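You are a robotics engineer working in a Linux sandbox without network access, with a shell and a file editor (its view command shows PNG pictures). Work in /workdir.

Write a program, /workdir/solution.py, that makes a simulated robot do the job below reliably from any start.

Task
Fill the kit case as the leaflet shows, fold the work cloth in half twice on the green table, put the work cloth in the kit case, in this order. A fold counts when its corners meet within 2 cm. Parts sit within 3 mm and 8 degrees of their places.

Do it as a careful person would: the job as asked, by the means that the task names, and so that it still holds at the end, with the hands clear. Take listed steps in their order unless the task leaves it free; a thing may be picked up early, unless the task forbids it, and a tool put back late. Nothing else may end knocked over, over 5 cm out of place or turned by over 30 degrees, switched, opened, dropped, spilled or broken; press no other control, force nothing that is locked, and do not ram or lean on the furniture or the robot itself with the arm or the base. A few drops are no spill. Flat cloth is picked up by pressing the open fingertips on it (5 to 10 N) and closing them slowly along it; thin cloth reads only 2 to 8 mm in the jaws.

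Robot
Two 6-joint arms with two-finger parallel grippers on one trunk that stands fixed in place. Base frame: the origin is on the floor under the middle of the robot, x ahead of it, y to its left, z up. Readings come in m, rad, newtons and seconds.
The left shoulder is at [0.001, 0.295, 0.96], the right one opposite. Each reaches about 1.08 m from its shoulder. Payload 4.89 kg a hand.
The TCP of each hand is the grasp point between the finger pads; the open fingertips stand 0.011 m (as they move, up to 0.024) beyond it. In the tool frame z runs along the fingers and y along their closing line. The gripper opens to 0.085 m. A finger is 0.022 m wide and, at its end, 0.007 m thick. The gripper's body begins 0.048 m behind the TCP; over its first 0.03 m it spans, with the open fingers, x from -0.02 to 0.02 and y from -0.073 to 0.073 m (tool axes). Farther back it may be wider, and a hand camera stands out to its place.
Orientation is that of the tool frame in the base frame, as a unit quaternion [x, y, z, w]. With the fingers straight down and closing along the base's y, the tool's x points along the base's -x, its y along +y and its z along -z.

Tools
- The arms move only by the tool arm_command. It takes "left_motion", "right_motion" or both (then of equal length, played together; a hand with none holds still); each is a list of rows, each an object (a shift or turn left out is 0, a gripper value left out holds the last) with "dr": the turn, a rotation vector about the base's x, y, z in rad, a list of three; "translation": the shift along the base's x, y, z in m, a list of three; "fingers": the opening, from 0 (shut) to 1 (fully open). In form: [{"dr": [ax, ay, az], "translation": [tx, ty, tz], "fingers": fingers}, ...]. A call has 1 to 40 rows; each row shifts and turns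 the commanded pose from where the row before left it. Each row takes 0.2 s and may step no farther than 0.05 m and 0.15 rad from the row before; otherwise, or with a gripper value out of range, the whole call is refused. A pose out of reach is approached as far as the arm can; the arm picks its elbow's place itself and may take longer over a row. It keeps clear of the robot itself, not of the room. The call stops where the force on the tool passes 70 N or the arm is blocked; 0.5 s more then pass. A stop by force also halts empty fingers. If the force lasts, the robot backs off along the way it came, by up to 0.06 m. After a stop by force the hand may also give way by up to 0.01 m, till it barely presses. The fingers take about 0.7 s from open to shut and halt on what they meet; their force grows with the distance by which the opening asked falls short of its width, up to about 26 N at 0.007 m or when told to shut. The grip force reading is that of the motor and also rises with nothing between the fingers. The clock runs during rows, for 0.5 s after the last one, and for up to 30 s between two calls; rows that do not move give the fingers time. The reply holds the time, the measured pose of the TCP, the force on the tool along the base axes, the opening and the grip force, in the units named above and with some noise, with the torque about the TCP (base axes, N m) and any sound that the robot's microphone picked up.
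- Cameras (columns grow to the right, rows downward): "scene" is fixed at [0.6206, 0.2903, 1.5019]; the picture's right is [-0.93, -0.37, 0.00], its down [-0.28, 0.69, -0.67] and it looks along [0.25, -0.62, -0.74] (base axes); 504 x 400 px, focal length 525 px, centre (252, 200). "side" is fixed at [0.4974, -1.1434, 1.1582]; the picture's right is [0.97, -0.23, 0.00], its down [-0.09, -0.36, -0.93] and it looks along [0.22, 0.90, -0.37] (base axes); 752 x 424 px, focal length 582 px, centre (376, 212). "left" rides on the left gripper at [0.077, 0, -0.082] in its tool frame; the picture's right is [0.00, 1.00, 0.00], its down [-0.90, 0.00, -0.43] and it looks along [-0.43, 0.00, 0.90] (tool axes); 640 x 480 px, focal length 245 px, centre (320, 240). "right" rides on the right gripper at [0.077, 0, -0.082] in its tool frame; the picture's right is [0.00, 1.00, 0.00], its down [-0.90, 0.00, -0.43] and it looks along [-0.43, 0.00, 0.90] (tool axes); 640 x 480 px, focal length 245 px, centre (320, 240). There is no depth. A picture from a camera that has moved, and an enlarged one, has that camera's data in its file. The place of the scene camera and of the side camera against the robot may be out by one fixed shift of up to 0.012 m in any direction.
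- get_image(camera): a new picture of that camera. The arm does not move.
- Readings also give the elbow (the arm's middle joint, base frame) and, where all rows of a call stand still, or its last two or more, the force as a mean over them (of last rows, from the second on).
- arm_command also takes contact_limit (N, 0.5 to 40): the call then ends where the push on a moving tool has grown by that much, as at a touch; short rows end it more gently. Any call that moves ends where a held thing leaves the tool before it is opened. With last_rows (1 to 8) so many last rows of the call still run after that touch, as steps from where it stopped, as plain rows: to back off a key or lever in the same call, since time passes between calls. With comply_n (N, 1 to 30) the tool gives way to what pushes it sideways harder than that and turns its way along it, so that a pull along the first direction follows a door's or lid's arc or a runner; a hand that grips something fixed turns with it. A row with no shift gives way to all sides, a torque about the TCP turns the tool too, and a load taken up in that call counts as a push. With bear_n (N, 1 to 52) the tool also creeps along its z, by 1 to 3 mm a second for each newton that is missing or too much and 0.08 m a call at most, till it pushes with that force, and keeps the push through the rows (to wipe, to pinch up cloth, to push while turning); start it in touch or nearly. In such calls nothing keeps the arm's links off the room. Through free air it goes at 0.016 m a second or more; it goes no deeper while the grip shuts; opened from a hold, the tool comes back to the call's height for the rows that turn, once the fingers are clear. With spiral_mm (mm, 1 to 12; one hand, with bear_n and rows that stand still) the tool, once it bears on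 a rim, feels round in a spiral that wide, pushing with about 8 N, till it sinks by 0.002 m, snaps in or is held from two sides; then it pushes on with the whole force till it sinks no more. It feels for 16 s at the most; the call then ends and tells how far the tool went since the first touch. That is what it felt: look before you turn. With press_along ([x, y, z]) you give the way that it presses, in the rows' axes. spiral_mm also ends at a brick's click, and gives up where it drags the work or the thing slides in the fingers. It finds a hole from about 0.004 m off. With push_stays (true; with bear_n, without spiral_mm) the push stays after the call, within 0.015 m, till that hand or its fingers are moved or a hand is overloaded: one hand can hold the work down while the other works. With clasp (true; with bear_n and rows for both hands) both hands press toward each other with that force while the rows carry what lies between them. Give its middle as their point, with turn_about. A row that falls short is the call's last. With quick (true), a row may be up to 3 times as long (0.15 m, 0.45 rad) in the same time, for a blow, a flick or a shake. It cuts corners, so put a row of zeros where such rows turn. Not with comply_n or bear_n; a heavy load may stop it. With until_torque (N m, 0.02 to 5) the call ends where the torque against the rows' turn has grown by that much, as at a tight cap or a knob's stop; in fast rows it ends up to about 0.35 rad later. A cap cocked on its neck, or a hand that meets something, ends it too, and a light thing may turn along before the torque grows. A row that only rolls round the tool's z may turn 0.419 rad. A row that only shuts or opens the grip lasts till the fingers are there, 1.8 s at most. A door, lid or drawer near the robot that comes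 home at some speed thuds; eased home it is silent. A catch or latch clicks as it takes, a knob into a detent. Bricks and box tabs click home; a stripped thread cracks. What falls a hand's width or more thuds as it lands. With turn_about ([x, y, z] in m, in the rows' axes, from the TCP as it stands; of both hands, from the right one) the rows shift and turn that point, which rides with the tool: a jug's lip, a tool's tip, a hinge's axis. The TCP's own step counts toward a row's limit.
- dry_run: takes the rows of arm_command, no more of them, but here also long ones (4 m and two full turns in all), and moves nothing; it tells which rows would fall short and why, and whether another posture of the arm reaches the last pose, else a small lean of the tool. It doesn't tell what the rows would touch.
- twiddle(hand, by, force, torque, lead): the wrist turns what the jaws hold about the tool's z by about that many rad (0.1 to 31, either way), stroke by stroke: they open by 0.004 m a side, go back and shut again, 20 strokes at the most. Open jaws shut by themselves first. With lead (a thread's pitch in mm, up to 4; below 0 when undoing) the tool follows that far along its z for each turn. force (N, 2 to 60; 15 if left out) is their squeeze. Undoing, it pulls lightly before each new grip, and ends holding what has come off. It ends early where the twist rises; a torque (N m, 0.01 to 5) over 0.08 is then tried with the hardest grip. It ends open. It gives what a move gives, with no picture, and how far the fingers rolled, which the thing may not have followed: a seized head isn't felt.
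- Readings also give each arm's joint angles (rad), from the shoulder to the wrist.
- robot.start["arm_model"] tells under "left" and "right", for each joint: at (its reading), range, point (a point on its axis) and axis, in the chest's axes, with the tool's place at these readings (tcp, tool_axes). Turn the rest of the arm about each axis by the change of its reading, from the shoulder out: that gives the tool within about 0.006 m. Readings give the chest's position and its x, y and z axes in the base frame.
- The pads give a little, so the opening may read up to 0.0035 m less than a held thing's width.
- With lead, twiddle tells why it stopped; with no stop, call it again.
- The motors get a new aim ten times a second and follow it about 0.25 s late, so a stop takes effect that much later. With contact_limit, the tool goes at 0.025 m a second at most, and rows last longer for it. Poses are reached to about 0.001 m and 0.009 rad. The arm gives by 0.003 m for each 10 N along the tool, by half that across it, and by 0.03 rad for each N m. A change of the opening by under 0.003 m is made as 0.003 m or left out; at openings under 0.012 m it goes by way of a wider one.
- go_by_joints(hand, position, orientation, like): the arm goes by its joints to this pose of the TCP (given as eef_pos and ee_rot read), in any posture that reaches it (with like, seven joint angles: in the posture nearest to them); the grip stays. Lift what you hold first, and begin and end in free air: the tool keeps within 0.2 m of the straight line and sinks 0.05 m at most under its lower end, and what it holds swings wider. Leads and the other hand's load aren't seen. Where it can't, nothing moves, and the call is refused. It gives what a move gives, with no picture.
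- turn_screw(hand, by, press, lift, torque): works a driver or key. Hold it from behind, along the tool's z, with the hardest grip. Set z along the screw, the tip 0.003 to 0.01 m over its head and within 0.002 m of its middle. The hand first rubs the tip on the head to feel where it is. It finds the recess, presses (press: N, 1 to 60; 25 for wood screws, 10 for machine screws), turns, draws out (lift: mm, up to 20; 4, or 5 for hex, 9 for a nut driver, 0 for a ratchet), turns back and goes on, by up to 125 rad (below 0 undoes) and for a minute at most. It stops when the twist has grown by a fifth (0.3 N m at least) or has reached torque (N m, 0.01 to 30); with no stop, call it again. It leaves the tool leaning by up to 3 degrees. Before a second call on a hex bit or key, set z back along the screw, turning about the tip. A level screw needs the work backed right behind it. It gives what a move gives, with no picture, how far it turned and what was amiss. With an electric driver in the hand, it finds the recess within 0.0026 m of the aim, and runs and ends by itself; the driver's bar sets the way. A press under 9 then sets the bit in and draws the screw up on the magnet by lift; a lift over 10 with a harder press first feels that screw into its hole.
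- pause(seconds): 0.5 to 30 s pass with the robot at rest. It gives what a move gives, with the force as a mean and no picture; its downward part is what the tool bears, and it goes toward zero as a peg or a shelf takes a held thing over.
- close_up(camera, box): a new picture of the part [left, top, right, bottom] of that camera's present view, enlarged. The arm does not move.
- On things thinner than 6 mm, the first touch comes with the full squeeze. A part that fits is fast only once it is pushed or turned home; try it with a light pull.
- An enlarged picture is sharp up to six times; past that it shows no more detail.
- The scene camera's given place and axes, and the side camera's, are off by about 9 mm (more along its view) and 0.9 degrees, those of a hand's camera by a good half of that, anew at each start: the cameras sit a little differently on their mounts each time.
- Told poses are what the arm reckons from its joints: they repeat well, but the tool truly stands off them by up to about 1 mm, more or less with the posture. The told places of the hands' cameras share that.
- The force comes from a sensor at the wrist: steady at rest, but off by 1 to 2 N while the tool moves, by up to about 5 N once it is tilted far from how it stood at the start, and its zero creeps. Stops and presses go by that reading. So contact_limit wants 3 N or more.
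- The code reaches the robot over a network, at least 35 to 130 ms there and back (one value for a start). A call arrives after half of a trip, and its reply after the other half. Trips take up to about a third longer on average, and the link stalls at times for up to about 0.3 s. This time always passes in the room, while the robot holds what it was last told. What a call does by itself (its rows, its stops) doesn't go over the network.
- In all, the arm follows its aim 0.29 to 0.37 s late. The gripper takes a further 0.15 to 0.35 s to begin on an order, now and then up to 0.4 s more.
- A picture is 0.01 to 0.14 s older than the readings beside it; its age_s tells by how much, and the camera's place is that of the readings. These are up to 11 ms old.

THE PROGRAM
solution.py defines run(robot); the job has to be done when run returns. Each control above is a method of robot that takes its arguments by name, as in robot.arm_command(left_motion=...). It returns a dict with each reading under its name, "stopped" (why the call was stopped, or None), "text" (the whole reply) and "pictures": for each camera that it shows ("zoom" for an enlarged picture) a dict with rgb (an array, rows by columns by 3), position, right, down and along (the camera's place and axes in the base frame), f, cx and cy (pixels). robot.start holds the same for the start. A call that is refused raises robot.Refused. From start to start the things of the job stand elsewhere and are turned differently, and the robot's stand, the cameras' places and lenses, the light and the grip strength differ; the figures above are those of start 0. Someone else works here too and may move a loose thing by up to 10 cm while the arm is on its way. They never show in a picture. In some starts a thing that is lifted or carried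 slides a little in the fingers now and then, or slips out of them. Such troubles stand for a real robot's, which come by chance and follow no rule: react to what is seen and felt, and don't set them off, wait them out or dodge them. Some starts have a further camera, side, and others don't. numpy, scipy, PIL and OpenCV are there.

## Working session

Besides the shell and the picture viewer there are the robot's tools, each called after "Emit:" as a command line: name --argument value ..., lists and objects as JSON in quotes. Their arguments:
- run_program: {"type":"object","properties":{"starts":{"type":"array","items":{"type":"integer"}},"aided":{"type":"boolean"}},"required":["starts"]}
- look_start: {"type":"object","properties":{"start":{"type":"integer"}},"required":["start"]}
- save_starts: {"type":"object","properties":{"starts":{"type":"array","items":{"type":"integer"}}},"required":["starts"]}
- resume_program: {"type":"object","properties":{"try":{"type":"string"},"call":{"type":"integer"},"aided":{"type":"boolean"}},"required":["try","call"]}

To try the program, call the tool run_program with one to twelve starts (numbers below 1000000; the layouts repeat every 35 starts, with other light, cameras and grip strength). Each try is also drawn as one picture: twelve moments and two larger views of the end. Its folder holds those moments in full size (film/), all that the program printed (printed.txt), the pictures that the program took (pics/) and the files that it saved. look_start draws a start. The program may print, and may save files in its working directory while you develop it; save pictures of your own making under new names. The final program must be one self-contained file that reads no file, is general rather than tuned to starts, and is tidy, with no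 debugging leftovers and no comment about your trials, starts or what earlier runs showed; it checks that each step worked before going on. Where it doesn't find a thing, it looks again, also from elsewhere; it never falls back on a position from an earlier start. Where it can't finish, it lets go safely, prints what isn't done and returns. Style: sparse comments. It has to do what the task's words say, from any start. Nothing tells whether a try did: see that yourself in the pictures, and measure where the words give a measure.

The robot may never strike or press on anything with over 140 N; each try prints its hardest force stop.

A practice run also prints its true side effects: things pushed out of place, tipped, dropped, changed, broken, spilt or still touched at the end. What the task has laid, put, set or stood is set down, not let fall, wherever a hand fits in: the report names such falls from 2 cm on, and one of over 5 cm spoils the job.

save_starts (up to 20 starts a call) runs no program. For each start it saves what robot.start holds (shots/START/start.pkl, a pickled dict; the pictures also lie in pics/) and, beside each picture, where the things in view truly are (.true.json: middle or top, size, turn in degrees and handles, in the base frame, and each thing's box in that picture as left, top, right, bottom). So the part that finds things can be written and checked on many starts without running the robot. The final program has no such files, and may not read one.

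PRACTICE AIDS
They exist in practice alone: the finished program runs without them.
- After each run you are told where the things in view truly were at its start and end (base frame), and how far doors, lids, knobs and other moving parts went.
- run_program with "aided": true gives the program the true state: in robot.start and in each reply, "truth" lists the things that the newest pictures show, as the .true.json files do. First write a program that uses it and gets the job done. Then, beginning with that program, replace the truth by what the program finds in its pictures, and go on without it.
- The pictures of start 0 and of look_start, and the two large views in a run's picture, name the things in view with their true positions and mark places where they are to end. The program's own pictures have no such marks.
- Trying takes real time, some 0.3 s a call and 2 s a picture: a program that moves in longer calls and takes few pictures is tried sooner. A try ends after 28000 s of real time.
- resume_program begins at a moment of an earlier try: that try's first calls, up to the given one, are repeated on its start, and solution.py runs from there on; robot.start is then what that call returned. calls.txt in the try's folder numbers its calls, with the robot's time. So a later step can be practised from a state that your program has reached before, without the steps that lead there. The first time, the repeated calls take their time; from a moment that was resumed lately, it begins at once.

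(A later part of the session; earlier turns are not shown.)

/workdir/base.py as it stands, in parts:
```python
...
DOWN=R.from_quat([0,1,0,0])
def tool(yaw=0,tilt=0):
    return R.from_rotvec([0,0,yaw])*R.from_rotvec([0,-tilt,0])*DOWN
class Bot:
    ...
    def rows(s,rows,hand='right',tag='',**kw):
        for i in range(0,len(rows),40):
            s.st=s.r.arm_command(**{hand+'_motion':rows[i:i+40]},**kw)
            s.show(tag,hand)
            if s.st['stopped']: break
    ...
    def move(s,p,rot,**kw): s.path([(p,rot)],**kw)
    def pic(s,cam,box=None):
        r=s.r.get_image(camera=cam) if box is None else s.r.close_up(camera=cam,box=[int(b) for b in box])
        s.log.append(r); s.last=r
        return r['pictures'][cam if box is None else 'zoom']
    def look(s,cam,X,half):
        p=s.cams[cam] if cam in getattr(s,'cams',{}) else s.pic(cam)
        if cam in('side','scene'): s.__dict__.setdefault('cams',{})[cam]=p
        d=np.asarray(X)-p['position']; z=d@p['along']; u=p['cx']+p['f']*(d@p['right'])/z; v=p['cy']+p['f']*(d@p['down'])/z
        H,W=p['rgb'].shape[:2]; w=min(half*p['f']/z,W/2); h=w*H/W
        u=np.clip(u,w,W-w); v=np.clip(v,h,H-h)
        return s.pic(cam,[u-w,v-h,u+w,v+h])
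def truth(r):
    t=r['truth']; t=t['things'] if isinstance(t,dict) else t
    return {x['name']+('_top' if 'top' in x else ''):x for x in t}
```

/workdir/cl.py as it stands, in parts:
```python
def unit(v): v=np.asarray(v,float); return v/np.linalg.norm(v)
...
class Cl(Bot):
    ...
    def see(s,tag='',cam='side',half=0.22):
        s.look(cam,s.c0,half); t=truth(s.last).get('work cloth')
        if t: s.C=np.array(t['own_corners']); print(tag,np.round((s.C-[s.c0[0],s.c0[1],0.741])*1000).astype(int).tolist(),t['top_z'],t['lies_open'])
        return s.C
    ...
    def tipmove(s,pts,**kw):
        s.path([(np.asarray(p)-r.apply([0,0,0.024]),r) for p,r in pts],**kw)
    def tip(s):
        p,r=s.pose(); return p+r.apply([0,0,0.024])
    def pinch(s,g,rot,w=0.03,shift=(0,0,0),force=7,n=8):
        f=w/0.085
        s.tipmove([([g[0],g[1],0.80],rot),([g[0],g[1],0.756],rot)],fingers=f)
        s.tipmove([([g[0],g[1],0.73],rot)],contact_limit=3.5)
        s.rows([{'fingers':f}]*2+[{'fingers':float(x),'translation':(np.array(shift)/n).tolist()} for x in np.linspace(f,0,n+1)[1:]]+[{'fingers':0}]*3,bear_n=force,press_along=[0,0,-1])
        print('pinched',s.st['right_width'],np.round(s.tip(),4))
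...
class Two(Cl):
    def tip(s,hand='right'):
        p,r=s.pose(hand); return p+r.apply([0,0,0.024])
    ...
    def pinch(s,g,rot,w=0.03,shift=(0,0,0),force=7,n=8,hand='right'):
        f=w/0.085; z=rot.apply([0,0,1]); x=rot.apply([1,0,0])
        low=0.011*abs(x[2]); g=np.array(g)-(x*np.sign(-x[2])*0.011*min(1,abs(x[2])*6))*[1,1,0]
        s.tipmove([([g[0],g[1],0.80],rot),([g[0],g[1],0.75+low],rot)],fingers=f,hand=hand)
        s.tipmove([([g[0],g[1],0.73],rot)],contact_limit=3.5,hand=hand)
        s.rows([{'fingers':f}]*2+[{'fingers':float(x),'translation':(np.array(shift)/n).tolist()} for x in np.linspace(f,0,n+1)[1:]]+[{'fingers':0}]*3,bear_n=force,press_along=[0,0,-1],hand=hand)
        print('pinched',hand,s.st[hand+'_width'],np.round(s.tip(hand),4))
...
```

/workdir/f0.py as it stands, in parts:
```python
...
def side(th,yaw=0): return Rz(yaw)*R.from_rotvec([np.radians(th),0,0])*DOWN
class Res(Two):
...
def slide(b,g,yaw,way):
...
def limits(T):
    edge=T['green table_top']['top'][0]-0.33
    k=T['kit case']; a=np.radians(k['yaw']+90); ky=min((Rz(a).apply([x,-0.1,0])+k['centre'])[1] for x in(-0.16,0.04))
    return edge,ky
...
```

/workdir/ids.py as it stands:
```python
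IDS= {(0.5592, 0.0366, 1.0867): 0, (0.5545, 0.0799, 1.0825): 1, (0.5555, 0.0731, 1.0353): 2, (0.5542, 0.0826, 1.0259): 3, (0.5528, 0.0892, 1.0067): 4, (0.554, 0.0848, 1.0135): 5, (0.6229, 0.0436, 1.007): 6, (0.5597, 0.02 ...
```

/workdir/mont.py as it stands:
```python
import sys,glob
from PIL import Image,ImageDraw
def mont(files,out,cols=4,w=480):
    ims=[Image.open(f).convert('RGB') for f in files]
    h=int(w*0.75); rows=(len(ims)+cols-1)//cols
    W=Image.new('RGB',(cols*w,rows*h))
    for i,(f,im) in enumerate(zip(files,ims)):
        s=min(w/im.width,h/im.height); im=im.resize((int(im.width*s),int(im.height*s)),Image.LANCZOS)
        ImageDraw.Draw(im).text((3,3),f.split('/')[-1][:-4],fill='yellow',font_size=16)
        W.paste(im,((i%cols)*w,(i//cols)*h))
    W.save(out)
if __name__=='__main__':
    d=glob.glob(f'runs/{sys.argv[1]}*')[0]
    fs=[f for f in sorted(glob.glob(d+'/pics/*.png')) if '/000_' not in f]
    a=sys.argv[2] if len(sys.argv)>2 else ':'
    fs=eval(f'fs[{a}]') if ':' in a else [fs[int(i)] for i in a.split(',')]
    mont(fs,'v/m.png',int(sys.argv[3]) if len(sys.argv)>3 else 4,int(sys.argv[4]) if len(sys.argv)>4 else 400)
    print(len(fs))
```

View /workdir/v/m.png

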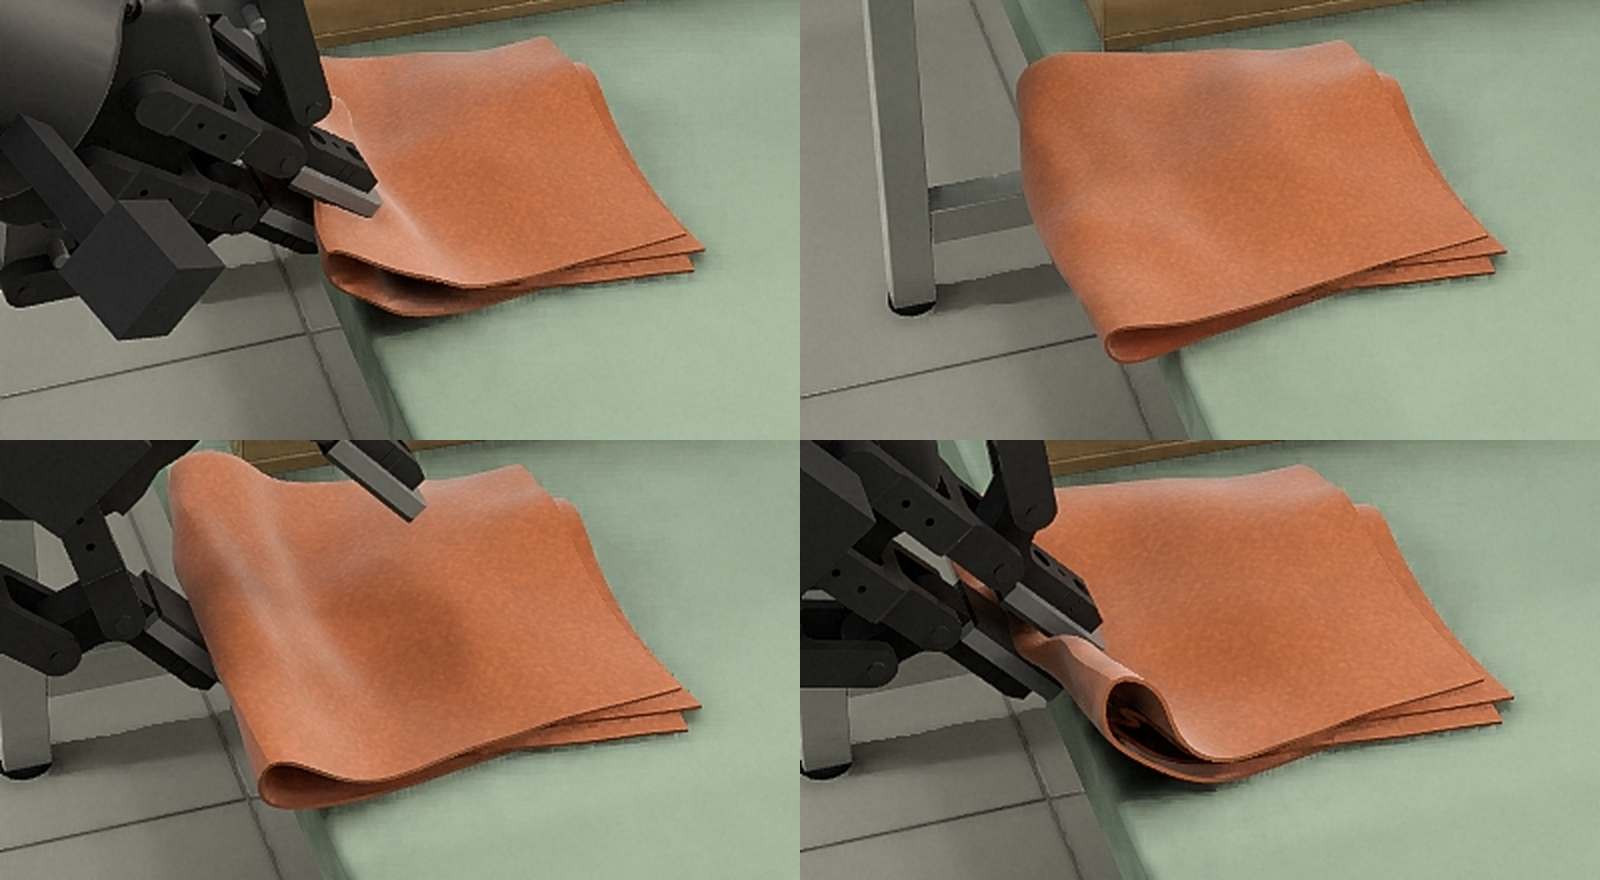

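```bash
cd /workdir && cat >> f0.py <<'E'
def draw(b,w=0.04,h=0.052,lean=25,shift=1):
    edge,ky=limits(b.T); k=b.T['kit case_top']; yaw=np.radians(k['yaw']+90); v=np.array([-np.sin(yaw),np.cos(yaw),0]); bay=np.array(k['top'])*[1,1,0]+[0,0,Z]
    K=np.array(truth(b.last)['work cloth']['corners']); c=K.mean(0); K=K[np.argsort(K[:,0])]; e=unit((K[2:].mean(0)-K[:2].mean(0))*[1,1,0]); y0=np.arctan2(e[1],e[0])
    to=bay-v*(0.1+0.045+0.065); mid=np.array([edge+0.14,to[1],Z])
    slide(b,c,y0+np.pi/2,[(mid,y0+np.pi/2),(to,yaw)]); b.c0=to
    b.move([to[0],to[1],0.9],DOWN); b.see('slid'); K=np.array(truth(b.last)['work cloth']['corners']); K=K[np.argsort(K[:,1])[2:]]
    g=K.mean(0)-v*(w/2-0.006)
    b.pinch(g,tool(yaw),w,shift=-v*(w/2-0.005)*shift,n=10); b.see('pinch'); p=b.tip(); d0=(p-bay)@v; u=np.array([v[1],-v[0],0]); ox=(p-bay)@u
    b.c0=bay-v*0.07
    def go(pts,**kw): b.tipmove([(bay+u*ox+v*d+[0,0,z],side(-t,yaw)) for d,z,t in pts],**kw)
    go([(d0+0.015,h*0.6,lean/2),(-0.125,h,lean)],step=0.012); b.see('lift')
    go([(-0.08,h,lean),(-0.04,h-0.012,lean)],step=0.012); b.see('over')
    b.c0=bay
    go([(0.02,0.03,lean),(0.052,0.022,lean)],step=0.012,tag='end'); b.see('in')
    b.rows([{'fingers':0.1*(i+1)} for i in range(4)]+[{'fingers':0.4}]*2)
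    go([(0.06,0.06,lean),(0.06,0.12,0)],step=0.015); b.see('rel')
    b.move([bay[0],bay[1],0.92],DOWN,fingers=1); b.pic('right',[170,100,470,325])
E
cat > e17.py <<'E'
def run(robot):
    b=Res(robot); draw(b)
E
cat base.py ids.py cl.py f0.py e17.py > solution.py
```

```text
(no output)
```

Emit:
resume_program --try "017_start4" --call 50 --aided true

```text
start 4: the program ran to its end; ended at 144 s after 25 calls; force stops 0; side effects: none; picture: runs/022_start4/film.png
truly, at the start (base frame, m): kit case middle [0.748, -0.143, 0.755], turned -92.0 degrees; amber bead tube middle [0.801, 0.017, 0.772], turned -90.0 degrees; rose kit spool middle [0.737, 0.017, 0.766], turned -90.0 degrees; mint kit spool middle [0.801, 0.083, 0.766], turned -90.0 degrees; blue bead tube middle [0.737, 0.083, 0.772], turned -90.0 degrees; clasp tin middle [0.665, 0.018, 0.759], turned -90.0 degrees; needle case middle [0.859, 0.017, 0.77], turned -90.0 degrees; glue stick middle [0.859, 0.083, 0.775], turned -90.0 degrees; wax block middle [0.665, 0.085, 0.76], turned 0.0 degrees; work cloth middle [0.775, -0.455, 0.741], its own corners [[0.651, -0.31, 0.741], [0.631, -0.569, 0.741], [0.892, -0.593, 0.741], [0.913, -0.334, 0.741]], 100% lying open; green table top [0.9, 0.005, 0.74], turned -90.0 degrees; kit case top [0.812, -0.145, 0.746], turned -92.0 degrees; goods tray middle [0.755, 0.05, 0.746], turned -90.0 degrees; calculator middle [0.45, -0.73, 0.81], turned 174.0 degrees; teal t-shirt middle [0.757, 0.367, 0.762], its own corners (two of the hem, then the upper outer ends) [[0.706, 0.36, 0.745], [0.725, 0.369, 0.742], [0.795, 0.31, 0.741], [0.673, 0.445, 0.741]], the middle of its top edge [0.805, 0.411, 0.742], 23% lying open
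truly, at the end (base frame, m): kit case middle [0.748, -0.143, 0.755], turned -92.0 degrees; amber bead tube middle [0.801, 0.017, 0.772], turned -90.0 degrees; rose kit spool middle [0.737, 0.017, 0.766], turned -90.0 degrees; mint kit spool middle [0.801, 0.083, 0.766], turned -90.0 degrees; blue bead tube middle [0.737, 0.083, 0.772], turned -90.0 degrees; clasp tin middle [0.665, 0.018, 0.759], turned -90.0 degrees; needle case middle [0.859, 0.017, 0.77], turned -90.0 degrees; glue stick middle [0.859, 0.083, 0.775], turned -90.0 degrees; wax block middle [0.665, 0.085, 0.76], turned 0.0 degrees; work cloth middle [0.817, -0.137, 0.751], its own corners [[0.747, -0.193, 0.75], [0.757, -0.207, 0.75], [0.755, -0.201, 0.747], [0.753, -0.185, 0.752]], 28% lying open; green table top [0.9, 0.005, 0.74], turned -90.0 degrees; kit case top [0.812, -0.145, 0.746], turned -92.0 degrees; kit leaflet middle [1.064, -0.139, 0.873], turned -94.0 degrees; goods tray middle [0.755, 0.05, 0.746], turned -90.0 degrees; teal t-shirt middle [0.757, 0.367, 0.762], its own corners (two of the hem, then the upper outer ends) [[0.706, 0.36, 0.745], [0.725, 0.369, 0.742], [0.795, 0.31, 0.741], [0.673, 0.445, 0.741]], the middle of its top edge [0.805, 0.411, 0.742], 23% lying open
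start [[68, -64, 3], [63, -60, 0], [58, -62, 0], [63, -58, 5]] 0.766 0.26
slid [[-67, -63, 3], [-63, -58, 0], [-64, -53, 0], [-61, -60, 5]] 0.764 0.27
pinched right 0.0032 [ 0.8039 -0.3205  0.7435]
pinch [[-56, -72, 3], [-53, -68, 0], [-55, -63, 0], [-49, -63, 5]] 0.772 0.23
lift [[-69, -140, 3], [-63, -144, 0], [-64, -139, 0], [-63, -132, 5]] 0.807 0.23
over [[-64, -62, 6], [-56, -74, 0], [-57, -68, 0], [-59, -56, 15]] 0.797 0.23
end t 132.1 [0.8125, -0.0831, 0.7847] [0.019, 0.976, -0.216, -0.003] F [-1.8, -0.9, 1.1] w 0.0027 35.0 
in [[-65, -48, 9], [-55, -61, 9], [-57, -55, 6], [-59, -40, 11]] 0.78 0.26
rel [[-65, -48, 9], [-55, -62, 9], [-57, -56, 6], [-59, -40, 11]] 0.768 0.28
```

```bash
cd /workdir && python3 mont.py 022 -8: 4 400
```

```text
8
```

View /workdir/v/m.png

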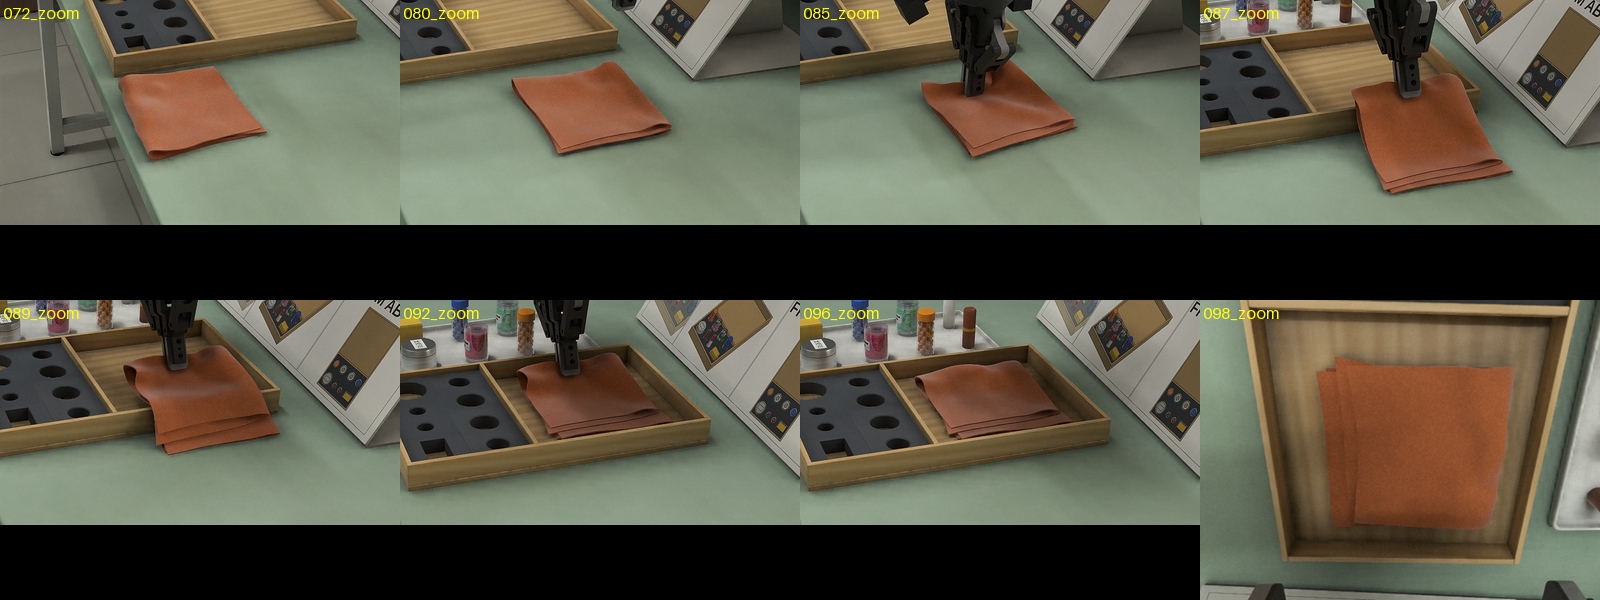

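```bash
cd /workdir && sed -n 51,62p runs/022_start4/calls.txt | tr '\n' ';'; cat > e18.py <<'E'
def rel(b,tag):
    b.look('side',b.c0,0.16); t=truth(b.last).get('work cloth')
    if t: C=np.array(t['own_corners']); print(tag,np.round((C-C.mean(0))*1000).astype(int).tolist(),'max',round(1000*max(np.linalg.norm(p-q) for p in C for q in C)),b.st['right_width'] if 'right_width' in b.st else '')
def run(robot):
    b=Res(robot); h=0.052; lean=20
    k=b.T['kit case_top']; yaw=np.radians(k['yaw']+90); v=np.array([-np.sin(yaw),np.cos(yaw),0]); bay=np.array(k['top'])*[1,1,0]+[0,0,Z]; u=np.array([v[1],-v[0],0])
    K=np.array(b.T['work cloth']['corners']); K=K[np.argsort(K[:,1])[2:]]; m=K.mean(0)
    if KIND=='X': r0=tool(yaw-np.pi/2); w=0.045; g=m-v*0.018; sh=0*v; back=0.018
    if KIND=='Y': r0=tool(yaw); w=0.024; g=m-v*(w/2-0.006); sh=0*v; back=0.004
    if KIND=='W': r0=tool(yaw); w=0.055; g=m-v*(w/2+0.014); sh=0*v; back=0.014
    b.pinch(g,r0,w,shift=sh,n=10,force=9); rel(b,'pinch'); p=b.tip(); d0=(p-bay)@v; ox=(p-bay)@u
    b.c0=bay-v*0.07
    def go(pts,**kw): b.tipmove([(bay+u*ox+v*d+[0,0,z],R.from_rotvec(-u*np.radians(t))*r0) for d,z,t in pts],**kw)
    if KIND!='Y': lean=0; h=0.058
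    go([(d0+0.015,h*0.6,lean/2),(-0.125-back,h,lean)],step=0.012); rel(b,'lift')
    go([(-0.08,h,lean),(-0.04,h-0.012,lean)],step=0.012); rel(b,'over')
    b.c0=bay; e=0.055-back+(0 if KIND!='W' else -w/2+0.01)
    go([(0.0,0.034,lean),(e,0.022,lean)],step=0.012); rel(b,'in')
    if KIND=='Y': b.rows([{'fingers':0.1*(i+1)} for i in range(4)]+[{'fingers':0.4}]*2)
    else:
        b.tipmove([(bay+u*ox+v*e-[0,0,0.01],r0)],contact_limit=3.5)
        b.rows([{'fingers':0}]+[{'fingers':float(f)} for f in np.linspace(0,w/0.085,9)[1:]]+[{'fingers':w/0.085}]*2,bear_n=4)
    go([(e,0.06,lean),(e,0.12,0)],step=0.015); rel(b,'rel')
    b.move([bay[0],bay[1],0.92],DOWN,fingers=1); b.pic('right',[170,100,470,325])
E
(cat base.py ids.py cl.py f0.py; echo "KIND='X'"; cat e18.py) > solution.py
```

```text
51 101.9 s get_image;52 102.0 s get_image;53 102.2 s get_image;54 102.4 s close_up;55 106.1 s arm_command;56 107.8 s arm_command;57 114.2 s arm_command;58 115.3 s arm_command;59 116.7 s arm_command;60 116.9 s close_up;61 118.6 s arm_command;62 120.1 s arm_command;
```

Emit:
resume_program --try "022_start4" --call 59 --aided true

```text
start 4: the program ran to its end; ended at 148 s after 20 calls; force stops 0; side effects: none; picture: runs/023_start4/film.png
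truly, at the start (base frame, m): kit case middle [0.748, -0.143, 0.755], turned -92.0 degrees; amber bead tube middle [0.801, 0.017, 0.772], turned -90.0 degrees; rose kit spool middle [0.737, 0.017, 0.766], turned -90.0 degrees; mint kit spool middle [0.801, 0.083, 0.766], turned -90.0 degrees; blue bead tube middle [0.737, 0.083, 0.772], turned -90.0 degrees; clasp tin middle [0.665, 0.018, 0.759], turned -90.0 degrees; needle case middle [0.859, 0.017, 0.77], turned -90.0 degrees; glue stick middle [0.859, 0.083, 0.775], turned -90.0 degrees; wax block middle [0.665, 0.085, 0.76], turned 0.0 degrees; work cloth middle [0.775, -0.455, 0.741], its own corners [[0.651, -0.31, 0.741], [0.631, -0.569, 0.741], [0.892, -0.593, 0.741], [0.913, -0.334, 0.741]], 100% lying open; green table top [0.9, 0.005, 0.74], turned -90.0 degrees; kit case top [0.812, -0.145, 0.746], turned -92.0 degrees; goods tray middle [0.755, 0.05, 0.746], turned -90.0 degrees; calculator middle [0.45, -0.73, 0.81], turned 174.0 degrees; teal t-shirt middle [0.757, 0.367, 0.762], its own corners (two of the hem, then the upper outer ends) [[0.706, 0.36, 0.745], [0.725, 0.369, 0.742], [0.795, 0.31, 0.741], [0.673, 0.445, 0.741]], the middle of its top edge [0.805, 0.411, 0.742], 23% lying open
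truly, at the end (base frame, m): kit case middle [0.748, -0.143, 0.755], turned -92.0 degrees; amber bead tube middle [0.801, 0.017, 0.772], turned -90.0 degrees; rose kit spool middle [0.737, 0.017, 0.766], turned -90.0 degrees; mint kit spool middle [0.801, 0.083, 0.766], turned -90.0 degrees; blue bead tube middle [0.737, 0.083, 0.772], turned -90.0 degrees; clasp tin middle [0.665, 0.018, 0.759], turned -90.0 degrees; needle case middle [0.859, 0.017, 0.77], turned -90.0 degrees; glue stick middle [0.859, 0.083, 0.775], turned -90.0 degrees; wax block middle [0.665, 0.085, 0.76], turned 0.0 degrees; work cloth middle [0.813, -0.154, 0.751], its own corners [[0.744, -0.219, 0.75], [0.748, -0.213, 0.747], [0.747, -0.208, 0.747], [0.777, -0.217, 0.752]], 26% lying open; green table top [0.9, 0.005, 0.74], turned -90.0 degrees; kit case top [0.812, -0.145, 0.746], turned -92.0 degrees; kit leaflet middle [1.064, -0.139, 0.873], turned -94.0 degrees; goods tray middle [0.755, 0.05, 0.746], turned -90.0 degrees; teal t-shirt middle [0.757, 0.367, 0.762], its own corners (two of the hem, then the upper outer ends) [[0.706, 0.36, 0.745], [0.725, 0.369, 0.742], [0.795, 0.31, 0.741], [0.673, 0.445, 0.741]], the middle of its top edge [0.805, 0.411, 0.742], 23% lying open
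start [[-69, -62, 3], [-65, -57, 0], [-66, -52, 0], [-63, -59, 5]] 0.764 0.27
pinched right 0.0083 [ 0.8054 -0.3094  0.7441]
pinch [[-5, -4, 1], [0, 0, -2], [-2, 5, -2], [8, -2, 3]] max 13 0.0083
lift [[-14, -2, 0], [-11, 1, -3], [-12, 7, -3], [38, -8, 4]] max 53 0.008
over [[-16, 1, -2], [-12, 3, -3], [-13, 7, -2], [41, -10, 6]] max 58 0.008
in [[-15, -1, 1], [-11, 1, -2], [-12, 7, -2], [37, -6, 4]] max 52 0.008
rel [[-10, -5, 1], [-6, 1, -2], [-7, 6, -2], [23, -3, 3]] max 33 0.0452
```

```bash
cd /workdir && sed -i "s/^KIND='X'/KIND='Y'/" solution.py
```

```text
(no output)
```

Emit:
resume_program --try "022_start4" --call 59 --aided true

```text
start 4: the program ran to its end; ended at 138 s after 19 calls; force stops 0; side effects: none; picture: runs/024_start4/film.png
truly, at the start (base frame, m): kit case middle [0.748, -0.143, 0.755], turned -92.0 degrees; amber bead tube middle [0.801, 0.017, 0.772], turned -90.0 degrees; rose kit spool middle [0.737, 0.017, 0.766], turned -90.0 degrees; mint kit spool middle [0.801, 0.083, 0.766], turned -90.0 degrees; blue bead tube middle [0.737, 0.083, 0.772], turned -90.0 degrees; clasp tin middle [0.665, 0.018, 0.759], turned -90.0 degrees; needle case middle [0.859, 0.017, 0.77], turned -90.0 degrees; glue stick middle [0.859, 0.083, 0.775], turned -90.0 degrees; wax block middle [0.665, 0.085, 0.76], turned 0.0 degrees; work cloth middle [0.775, -0.455, 0.741], its own corners [[0.651, -0.31, 0.741], [0.631, -0.569, 0.741], [0.892, -0.593, 0.741], [0.913, -0.334, 0.741]], 100% lying open; green table top [0.9, 0.005, 0.74], turned -90.0 degrees; kit case top [0.812, -0.145, 0.746], turned -92.0 degrees; goods tray middle [0.755, 0.05, 0.746], turned -90.0 degrees; calculator middle [0.45, -0.73, 0.81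], turned 174.0 degrees; teal t-shirt middle [0.757, 0.367, 0.762], its own corners (two of the hem, then the upper outer ends) [[0.706, 0.36, 0.745], [0.725, 0.369, 0.742], [0.795, 0.31, 0.741], [0.673, 0.445, 0.741]], the middle of its top edge [0.805, 0.411, 0.742], 23% lying open
truly, at the end (base frame, m): kit case middle [0.748, -0.143, 0.755], turned -92.0 degrees; amber bead tube middle [0.801, 0.017, 0.772], turned -90.0 degrees; rose kit spool middle [0.737, 0.017, 0.766], turned -90.0 degrees; mint kit spool middle [0.801, 0.083, 0.766], turned -90.0 degrees; blue bead tube middle [0.737, 0.083, 0.772], turned -90.0 degrees; clasp tin middle [0.665, 0.018, 0.759], turned -90.0 degrees; needle case middle [0.859, 0.017, 0.77], turned -90.0 degrees; glue stick middle [0.859, 0.083, 0.775], turned -90.0 degrees; wax block middle [0.665, 0.085, 0.76], turned 0.0 degrees; work cloth middle [0.805, -0.346, 0.745], its own corners [[0.733, -0.406, 0.744], [0.737, -0.4, 0.741], [0.736, -0.396, 0.741], [0.738, -0.396, 0.746]], 27% lying open; green table top [0.9, 0.005, 0.74], turned -90.0 degrees; kit case top [0.812, -0.145, 0.746], turned -92.0 degrees; kit leaflet middle [1.064, -0.139, 0.873], turned -94.0 degrees; goods tray middle [0.755, 0.05, 0.746], turned -90.0 degrees; teal t-shirt middle [0.757, 0.367, 0.762], its own corners (two of the hem, then the upper outer ends) [[0.706, 0.36, 0.745], [0.725, 0.369, 0.742], [0.795, 0.31, 0.741], [0.673, 0.445, 0.741]], the middle of its top edge [0.805, 0.411, 0.742], 23% lying open
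start [[-69, -62, 3], [-65, -57, 0], [-66, -52, 0], [-63, -59, 5]] 0.764 0.27
 t 123.3 [0.8056, -0.2975, 0.7686] [0.019, 1.0, -0.001, 0.003] F [0.5, 0.6, 1.7] w 0.0048 0.6 stopped in row 10 (right hand): the held thing left the tool; the commanded pose is now the measured one
pinched right 0.0048 [ 0.8057 -0.2976  0.7446]
pinch [[-3, -6, 1], [1, -1, -2], [1, 4, -2], [1, 2, 3]] max 11 0.0048
lift [[-3, -7, 1], [1, -1, -2], [0, 3, -2], [2, 3, 3]] max 11 0.0048
over [[-3, -7, 1], [1, -1, -2], [0, 3, -2], [2, 3, 3]] max 11 0.0048
in [[-3, -7, 1], [1, -1, -2], [0, 3, -2], [2, 3, 3]] max 11 0.0048
rel [[-3, -7, 1], [1, -1, -2], [0, 3, -2], [2, 3, 3]] max 11 0.0337
```

```bash
cd /workdir && sed -i "s/^KIND='Y'/KIND='W'/" solution.py
```

```text
(no output)
```

Emit:
resume_program --try "022_start4" --call 59 --aided true

```text
start 4: the program ran to its end; ended at 143 s after 20 calls; force stops 0; side effects: none; picture: runs/025_start4/film.png
truly, at the start (base frame, m): kit case middle [0.748, -0.143, 0.755], turned -92.0 degrees; amber bead tube middle [0.801, 0.017, 0.772], turned -90.0 degrees; rose kit spool middle [0.737, 0.017, 0.766], turned -90.0 degrees; mint kit spool middle [0.801, 0.083, 0.766], turned -90.0 degrees; blue bead tube middle [0.737, 0.083, 0.772], turned -90.0 degrees; clasp tin middle [0.665, 0.018, 0.759], turned -90.0 degrees; needle case middle [0.859, 0.017, 0.77], turned -90.0 degrees; glue stick middle [0.859, 0.083, 0.775], turned -90.0 degrees; wax block middle [0.665, 0.085, 0.76], turned 0.0 degrees; work cloth middle [0.775, -0.455, 0.741], its own corners [[0.651, -0.31, 0.741], [0.631, -0.569, 0.741], [0.892, -0.593, 0.741], [0.913, -0.334, 0.741]], 100% lying open; green table top [0.9, 0.005, 0.74], turned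 -90.0 degrees; kit case top [0.812, -0.145, 0.746], turned -92.0 degrees; goods tray middle [0.755, 0.05, 0.746], turned -90.0 degrees; calculator middle [0.45, -0.73, 0.81], turned 174.0 degrees; teal t-shirt middle [0.757, 0.367, 0.762], its own corners (two of the hem, then the upper outer ends) [[0.706, 0.36, 0.745], [0.725, 0.369, 0.742], [0.795, 0.31, 0.741], [0.673, 0.445, 0.741]], the middle of its top edge [0.805, 0.411, 0.742], 23% lying open
truly, at the end (base frame, m): kit case middle [0.748, -0.143, 0.755], turned -92.0 degrees; amber bead tube middle [0.801, 0.017, 0.772], turned -90.0 degrees; rose kit spool middle [0.737, 0.017, 0.766], turned -90.0 degrees; mint kit spool middle [0.801, 0.083, 0.766], turned -90.0 degrees; blue bead tube middle [0.737, 0.083, 0.772], turned -90.0 degrees; clasp tin middle [0.665, 0.018, 0.759], turned -90.0 degrees; needle case middle [0.859, 0.017, 0.77], turned -90.0 degrees; glue stick middle [0.859, 0.083, 0.775], turned -90.0 degrees; wax block middle [0.665, 0.085, 0.76], turned 0.0 degrees; work cloth middle [0.816, -0.147, 0.753], its own corners [[0.745, -0.203, 0.75], [0.749, -0.2, 0.748], [0.752, -0.202, 0.747], [0.752, -0.198, 0.752]], 25% lying open; green table top [0.9, 0.005, 0.74], turned -90.0 degrees; kit case top [0.812, -0.145, 0.746], turned -92.0 degrees; kit leaflet middle [1.064, -0.139, 0.873], turned -94.0 degrees; goods tray middle [0.755, 0.05, 0.746], turned -90.0 degrees; teal t-shirt middle [0.757, 0.367, 0.762], its own corners (two of the hem, then the upper outer ends) [[0.706, 0.36, 0.745], [0.725, 0.369, 0.742], [0.795, 0.31, 0.741], [0.673, 0.445, 0.741]], the middle of its top edge [0.805, 0.411, 0.742], 23% lying open
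start [[-69, -62, 3], [-65, -57, 0], [-66, -52, 0], [-63, -59, 5]] 0.764 0.27
pinched right 0.006 [ 0.8045 -0.3337  0.7442]
pinch [[-4, -5, 1], [0, -2, -2], [-1, 3, -2], [5, 3, 3]] max 12 0.006
lift [[-5, -6, -1], [-1, -1, -2], [1, 10, -2], [3, -2, 5]] max 17 0.0053
over [[-6, -3, 0], [-1, 1, -1], [3, -2, -2], [2, 4, 3]] max 10 0.0053
in [[-5, -2, 1], [0, 0, -1], [4, -2, -2], [3, 5, 3]] max 11 0.0053
rel [[-5, -2, 1], [-1, 1, -1], [2, -1, -2], [2, 3, 3]] max 9 0.0553
```

```bash
cd /workdir && python3 -c "
from mont import *
fs=[]
for r in ('023','024','025'):
    f=sorted(glob.glob(f'runs/{r}_start4/pics/*.png'))[-6:]; fs+=[f[i] for i in (0,2,3,4,5)]
mont(fs,'v/m.png',5,320)"
```

```text
(no output)
```

View /workdir/v/m.png

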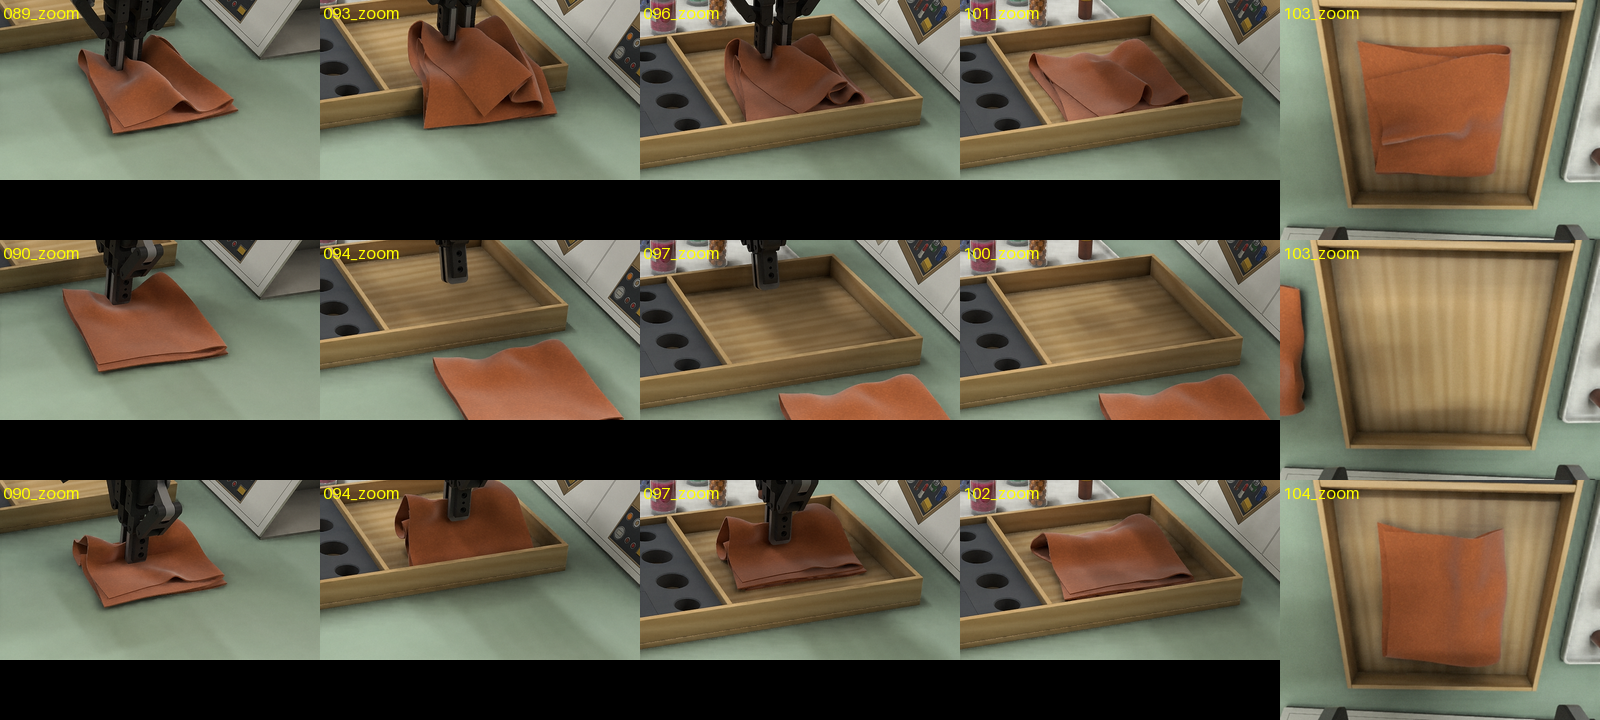

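```bash
mkdir -p /workdir/src /workdir/old && cd /workdir && mv e[0-9]*.py old/ && cat > src/a_core.py <<'E'
"""Fill the bracelet kit case, fold the work cloth twice and lay it in the case."""
import cv2
import numpy as np
from scipy import ndimage
from scipy.optimize import least_squares
from scipy.spatial.transform import Rotation

DEG = np.pi / 180
DOWN = Rotation.from_quat([0, 1, 0, 0])
UP = np.array([0.0, 0.0, 1.0])
TIP = 0.024
JAW = 0.085


class Trouble(Exception):
    """A step did not work."""


def unit(v):
    return np.asarray(v, float) / np.linalg.norm(v)


def wrap(angle, period=2 * np.pi):
    return (angle + period / 2) % period - period / 2


def turn(angle):
    c, s = np.cos(angle), np.sin(angle)
    return np.array([[c, -s], [s, c]])


def heading(angle):
    return np.array([np.cos(angle), np.sin(angle)])


def pose(xy, z, yaw=0.0, roll=0.0, tilt=0.0):
    """Place of the shut fingertips; tilt is about the closing line, roll is across it."""
    return np.array([xy[0], xy[1], z, yaw, roll, tilt], float)


def attitude(p):
    return Rotation.from_euler("ZXY", [p[3], p[4], -p[5]]) * DOWN


def raised(p, dz):
    return p + [0, 0, dz, 0, 0, 0]


def stretch(hand, p):
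    """Distance that upper arm and forearm have to span for this pose."""
    side = 1 if hand == "left" else -1
    z = attitude(p).apply(UP)
    d = p[:3] - 0.266 * z - [0.06, 0.42 * side, 0.96]
    azimuth = np.arctan2(d[1], d[0]) + side * np.arcsin(0.134 / np.hypot(d[0], d[1]))
    normal = np.array([-np.sin(azimuth), np.cos(azimuth), 0])
    d = d - 0.1 * unit(np.cross(z, normal))
    return np.linalg.norm(d - normal * (d @ normal))


class Arms:
    """Moves both arms through poses and keeps the newest readings."""

    def __init__(self, robot):
        self.robot = robot
        self.state = robot.start

    def frame(self, hand="right"):
        return np.array(self.state[hand + "_eef_pos"]), Rotation.from_quat(self.state[hand + "_ee_rot"])

    def at(self, hand="right"):
        tcp, rot = self.frame(hand)
        yaw, roll, pitch = (rot * DOWN.inv()).as_euler("ZXY")
        return np.array([*(tcp + rot.apply(UP * TIP)), yaw, roll, -pitch])

    def width(self, hand="right"):
        return self.state[hand + "_width"]

    def force(self, hand="right"):
        return np.array(self.state[hand + "_contact_force"])

    def play(self, rows, **options):
        """Sends rows for one or both hands; returns why the motion was stopped, if it was."""
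        for i in range(0, len(next(iter(rows.values()))), 40):
            motion = {hand + "_motion": r[i:i + 40] for hand, r in rows.items()}
            self.state = self.robot.arm_command(**motion, **options)
            if self.state["stopped"]:
                return self.state["stopped"]
        return None

    def plan(self, paths, step=0.04, swing=0.12):
        now = {hand: self.at(hand) for hand in paths}
        rows = {hand: [] for hand in paths}
        for goals in zip(*paths.values()):
            spans = [goal - now[hand] for hand, goal in zip(paths, goals)]
            count = int(np.ceil(max(max(np.linalg.norm(s[:3]) / step, np.abs(s[3:]).sum() / swing) for s in spans)))
            count = max(count, 1)
            for hand, goal in zip(paths, goals):
                way = np.linspace(now[hand], goal, count + 1)
                rots = [attitude(p) for p in way]
                tcps = [p[:3] - r.apply(UP * TIP) for p, r in zip(way, rots)]
                rows[hand] += [{"translation": (tcps[i + 1] - tcps[i]).tolist(),
                                "dr": (rots[i + 1] * rots[i].inv()).as_rotvec().tolist()} for i in range(count)]
                now[hand] = goal
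        return rows

    def move(self, right=None, left=None, step=0.04, swing=0.12, jaws=None, slack=0.012, **options):
        """Goes through the poses; unless a stop ends the move, the hands have to arrive."""
        paths = {hand: np.atleast_2d(p) for hand, p in (("right", right), ("left", left)) if p is not None}
        rows = self.plan(paths, step, swing)
        if jaws is not None:
            for r in rows.values():
                r[0]["fingers"] = min(1.0, jaws / JAW)
        stop = self.play(rows, **options)
        if stop:
            return stop
        for hand, path in paths.items():
            if self.miss(hand, path[-1]) > slack:
                self.play(self.plan({hand: path[-1:]}, step, swing), **options)
            if self.miss(hand, path[-1]) > slack:
                raise Trouble(f"the {hand} arm did not reach {np.round(path[-1][:3], 3)}")
        return None

    def miss(self, hand, goal):
        error = self.at(hand) - goal
        return max(np.linalg.norm(error[:3]), 0.15 * np.abs(error[3:]).max())

    def rest(self, rows=2):
        return self.play({"right": [{"translation": [0, 0, 0]}] * rows})

    def grip(self, widths, hands=("right",), **options):
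        rows = [{"fingers": float(np.clip(w / JAW, 0, 1))} for w in widths]
        return self.play({hand: rows for hand in hands}, **options)
E
cat > src/x_collect.py <<'E'
import pickle
def truth(r):
    t=r['truth']; t=t['things'] if isinstance(t,dict) else t
    return {x['name']+('_top' if 'top' in x else ''):x for x in t}
def run(robot):
    a=Arms(robot); log=[]; T=truth(robot.start)
    def shot(tag,X=None,half=None):
        if X is None: r=robot.get_image(camera='right'); p=r['pictures']['right']
        else:
            tcp,rot=a.frame(); m=rot.inv()
            c=tcp+rot.apply([0.077,0,-0.082]); d=np.asarray(X)-c
            al=rot.apply([-0.43,0,0.9]); z=d@al; u=320+245*(d@rot.apply([0,1,0]))/z; v=240+245*(d@rot.apply([-0.9,0,-0.43]))/z
            w=min(half*245/z,320); h=w*0.75; u=np.clip(u,w,640-w); v=np.clip(v,h,480-h)
            r=robot.close_up(camera='right',box=[int(u-w),int(v-h),int(u+w),int(v+h)]); p=r['pictures']['zoom']
        T.update(truth(r)); log.append(dict(tag=tag,pic=p,tcp=r['right_eef_pos'],rot=r['right_ee_rot'],truth=truth(r),width=r['right_width']))
    a.move(left=pose((0.45,0.3),1.05),right=pose((0.70,-0.27),1.05),jaws=JAW); a.rest(); shot('survey')
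    k=T['kit case']; ky=(k['yaw']+90)*DEG; F=np.array(k['centre'][:2])+turn(ky)@[-0.09,0]; F3=[*F,0.76]
    for i,(yaw,z,roll,tilt,off) in enumerate([(-60,0.87,0,0,(0,0)),(0,0.95,0,20,(0,0)),(60,0.84,0,0,(0.02,0.02)),(120,0.88,0,-15,(0,0))]):
        a.move(pose(F+off,z,yaw*DEG,roll*DEG,tilt*DEG)); a.rest(); shot('cal%d'%i,F3,0.14)
    tr=np.array(T['goods tray']['centre'])
    a.move(pose(tr[:2]+[0.02,-0.01],0.90,0,0,10*DEG)); a.rest(); shot('tray',tr,0.2)
    for n in ['mint kit spool','rose kit spool','blue bead tube','amber bead tube','wax block','clasp tin','glue stick','needle case']:
        c=np.array(T[n]['centre']); yaw=0 if n=='wax block' else 60*DEG
        for tilt in np.arange(0,36,3)*DEG:
            p=pose(c[:2],0.84,yaw,0,tilt)
            if max(stretch('right',p),stretch('right',raised(p,-0.08)))<0.795: break
        a.move(p); a.rest(); shot(n,c,0.07)
    c=np.array(T['work cloth']['centre'])
    a.move([pose((0.75,-0.2),0.95),pose(c[:2]+[0.02,0],0.95)]); a.rest(); shot('cloth',c,0.3)
    pickle.dump(dict(log=log,T=T),open('log.pkl','wb'))
E
cat src/a_core.py src/x_collect.py > solution.py
```

```text
(no output)
```

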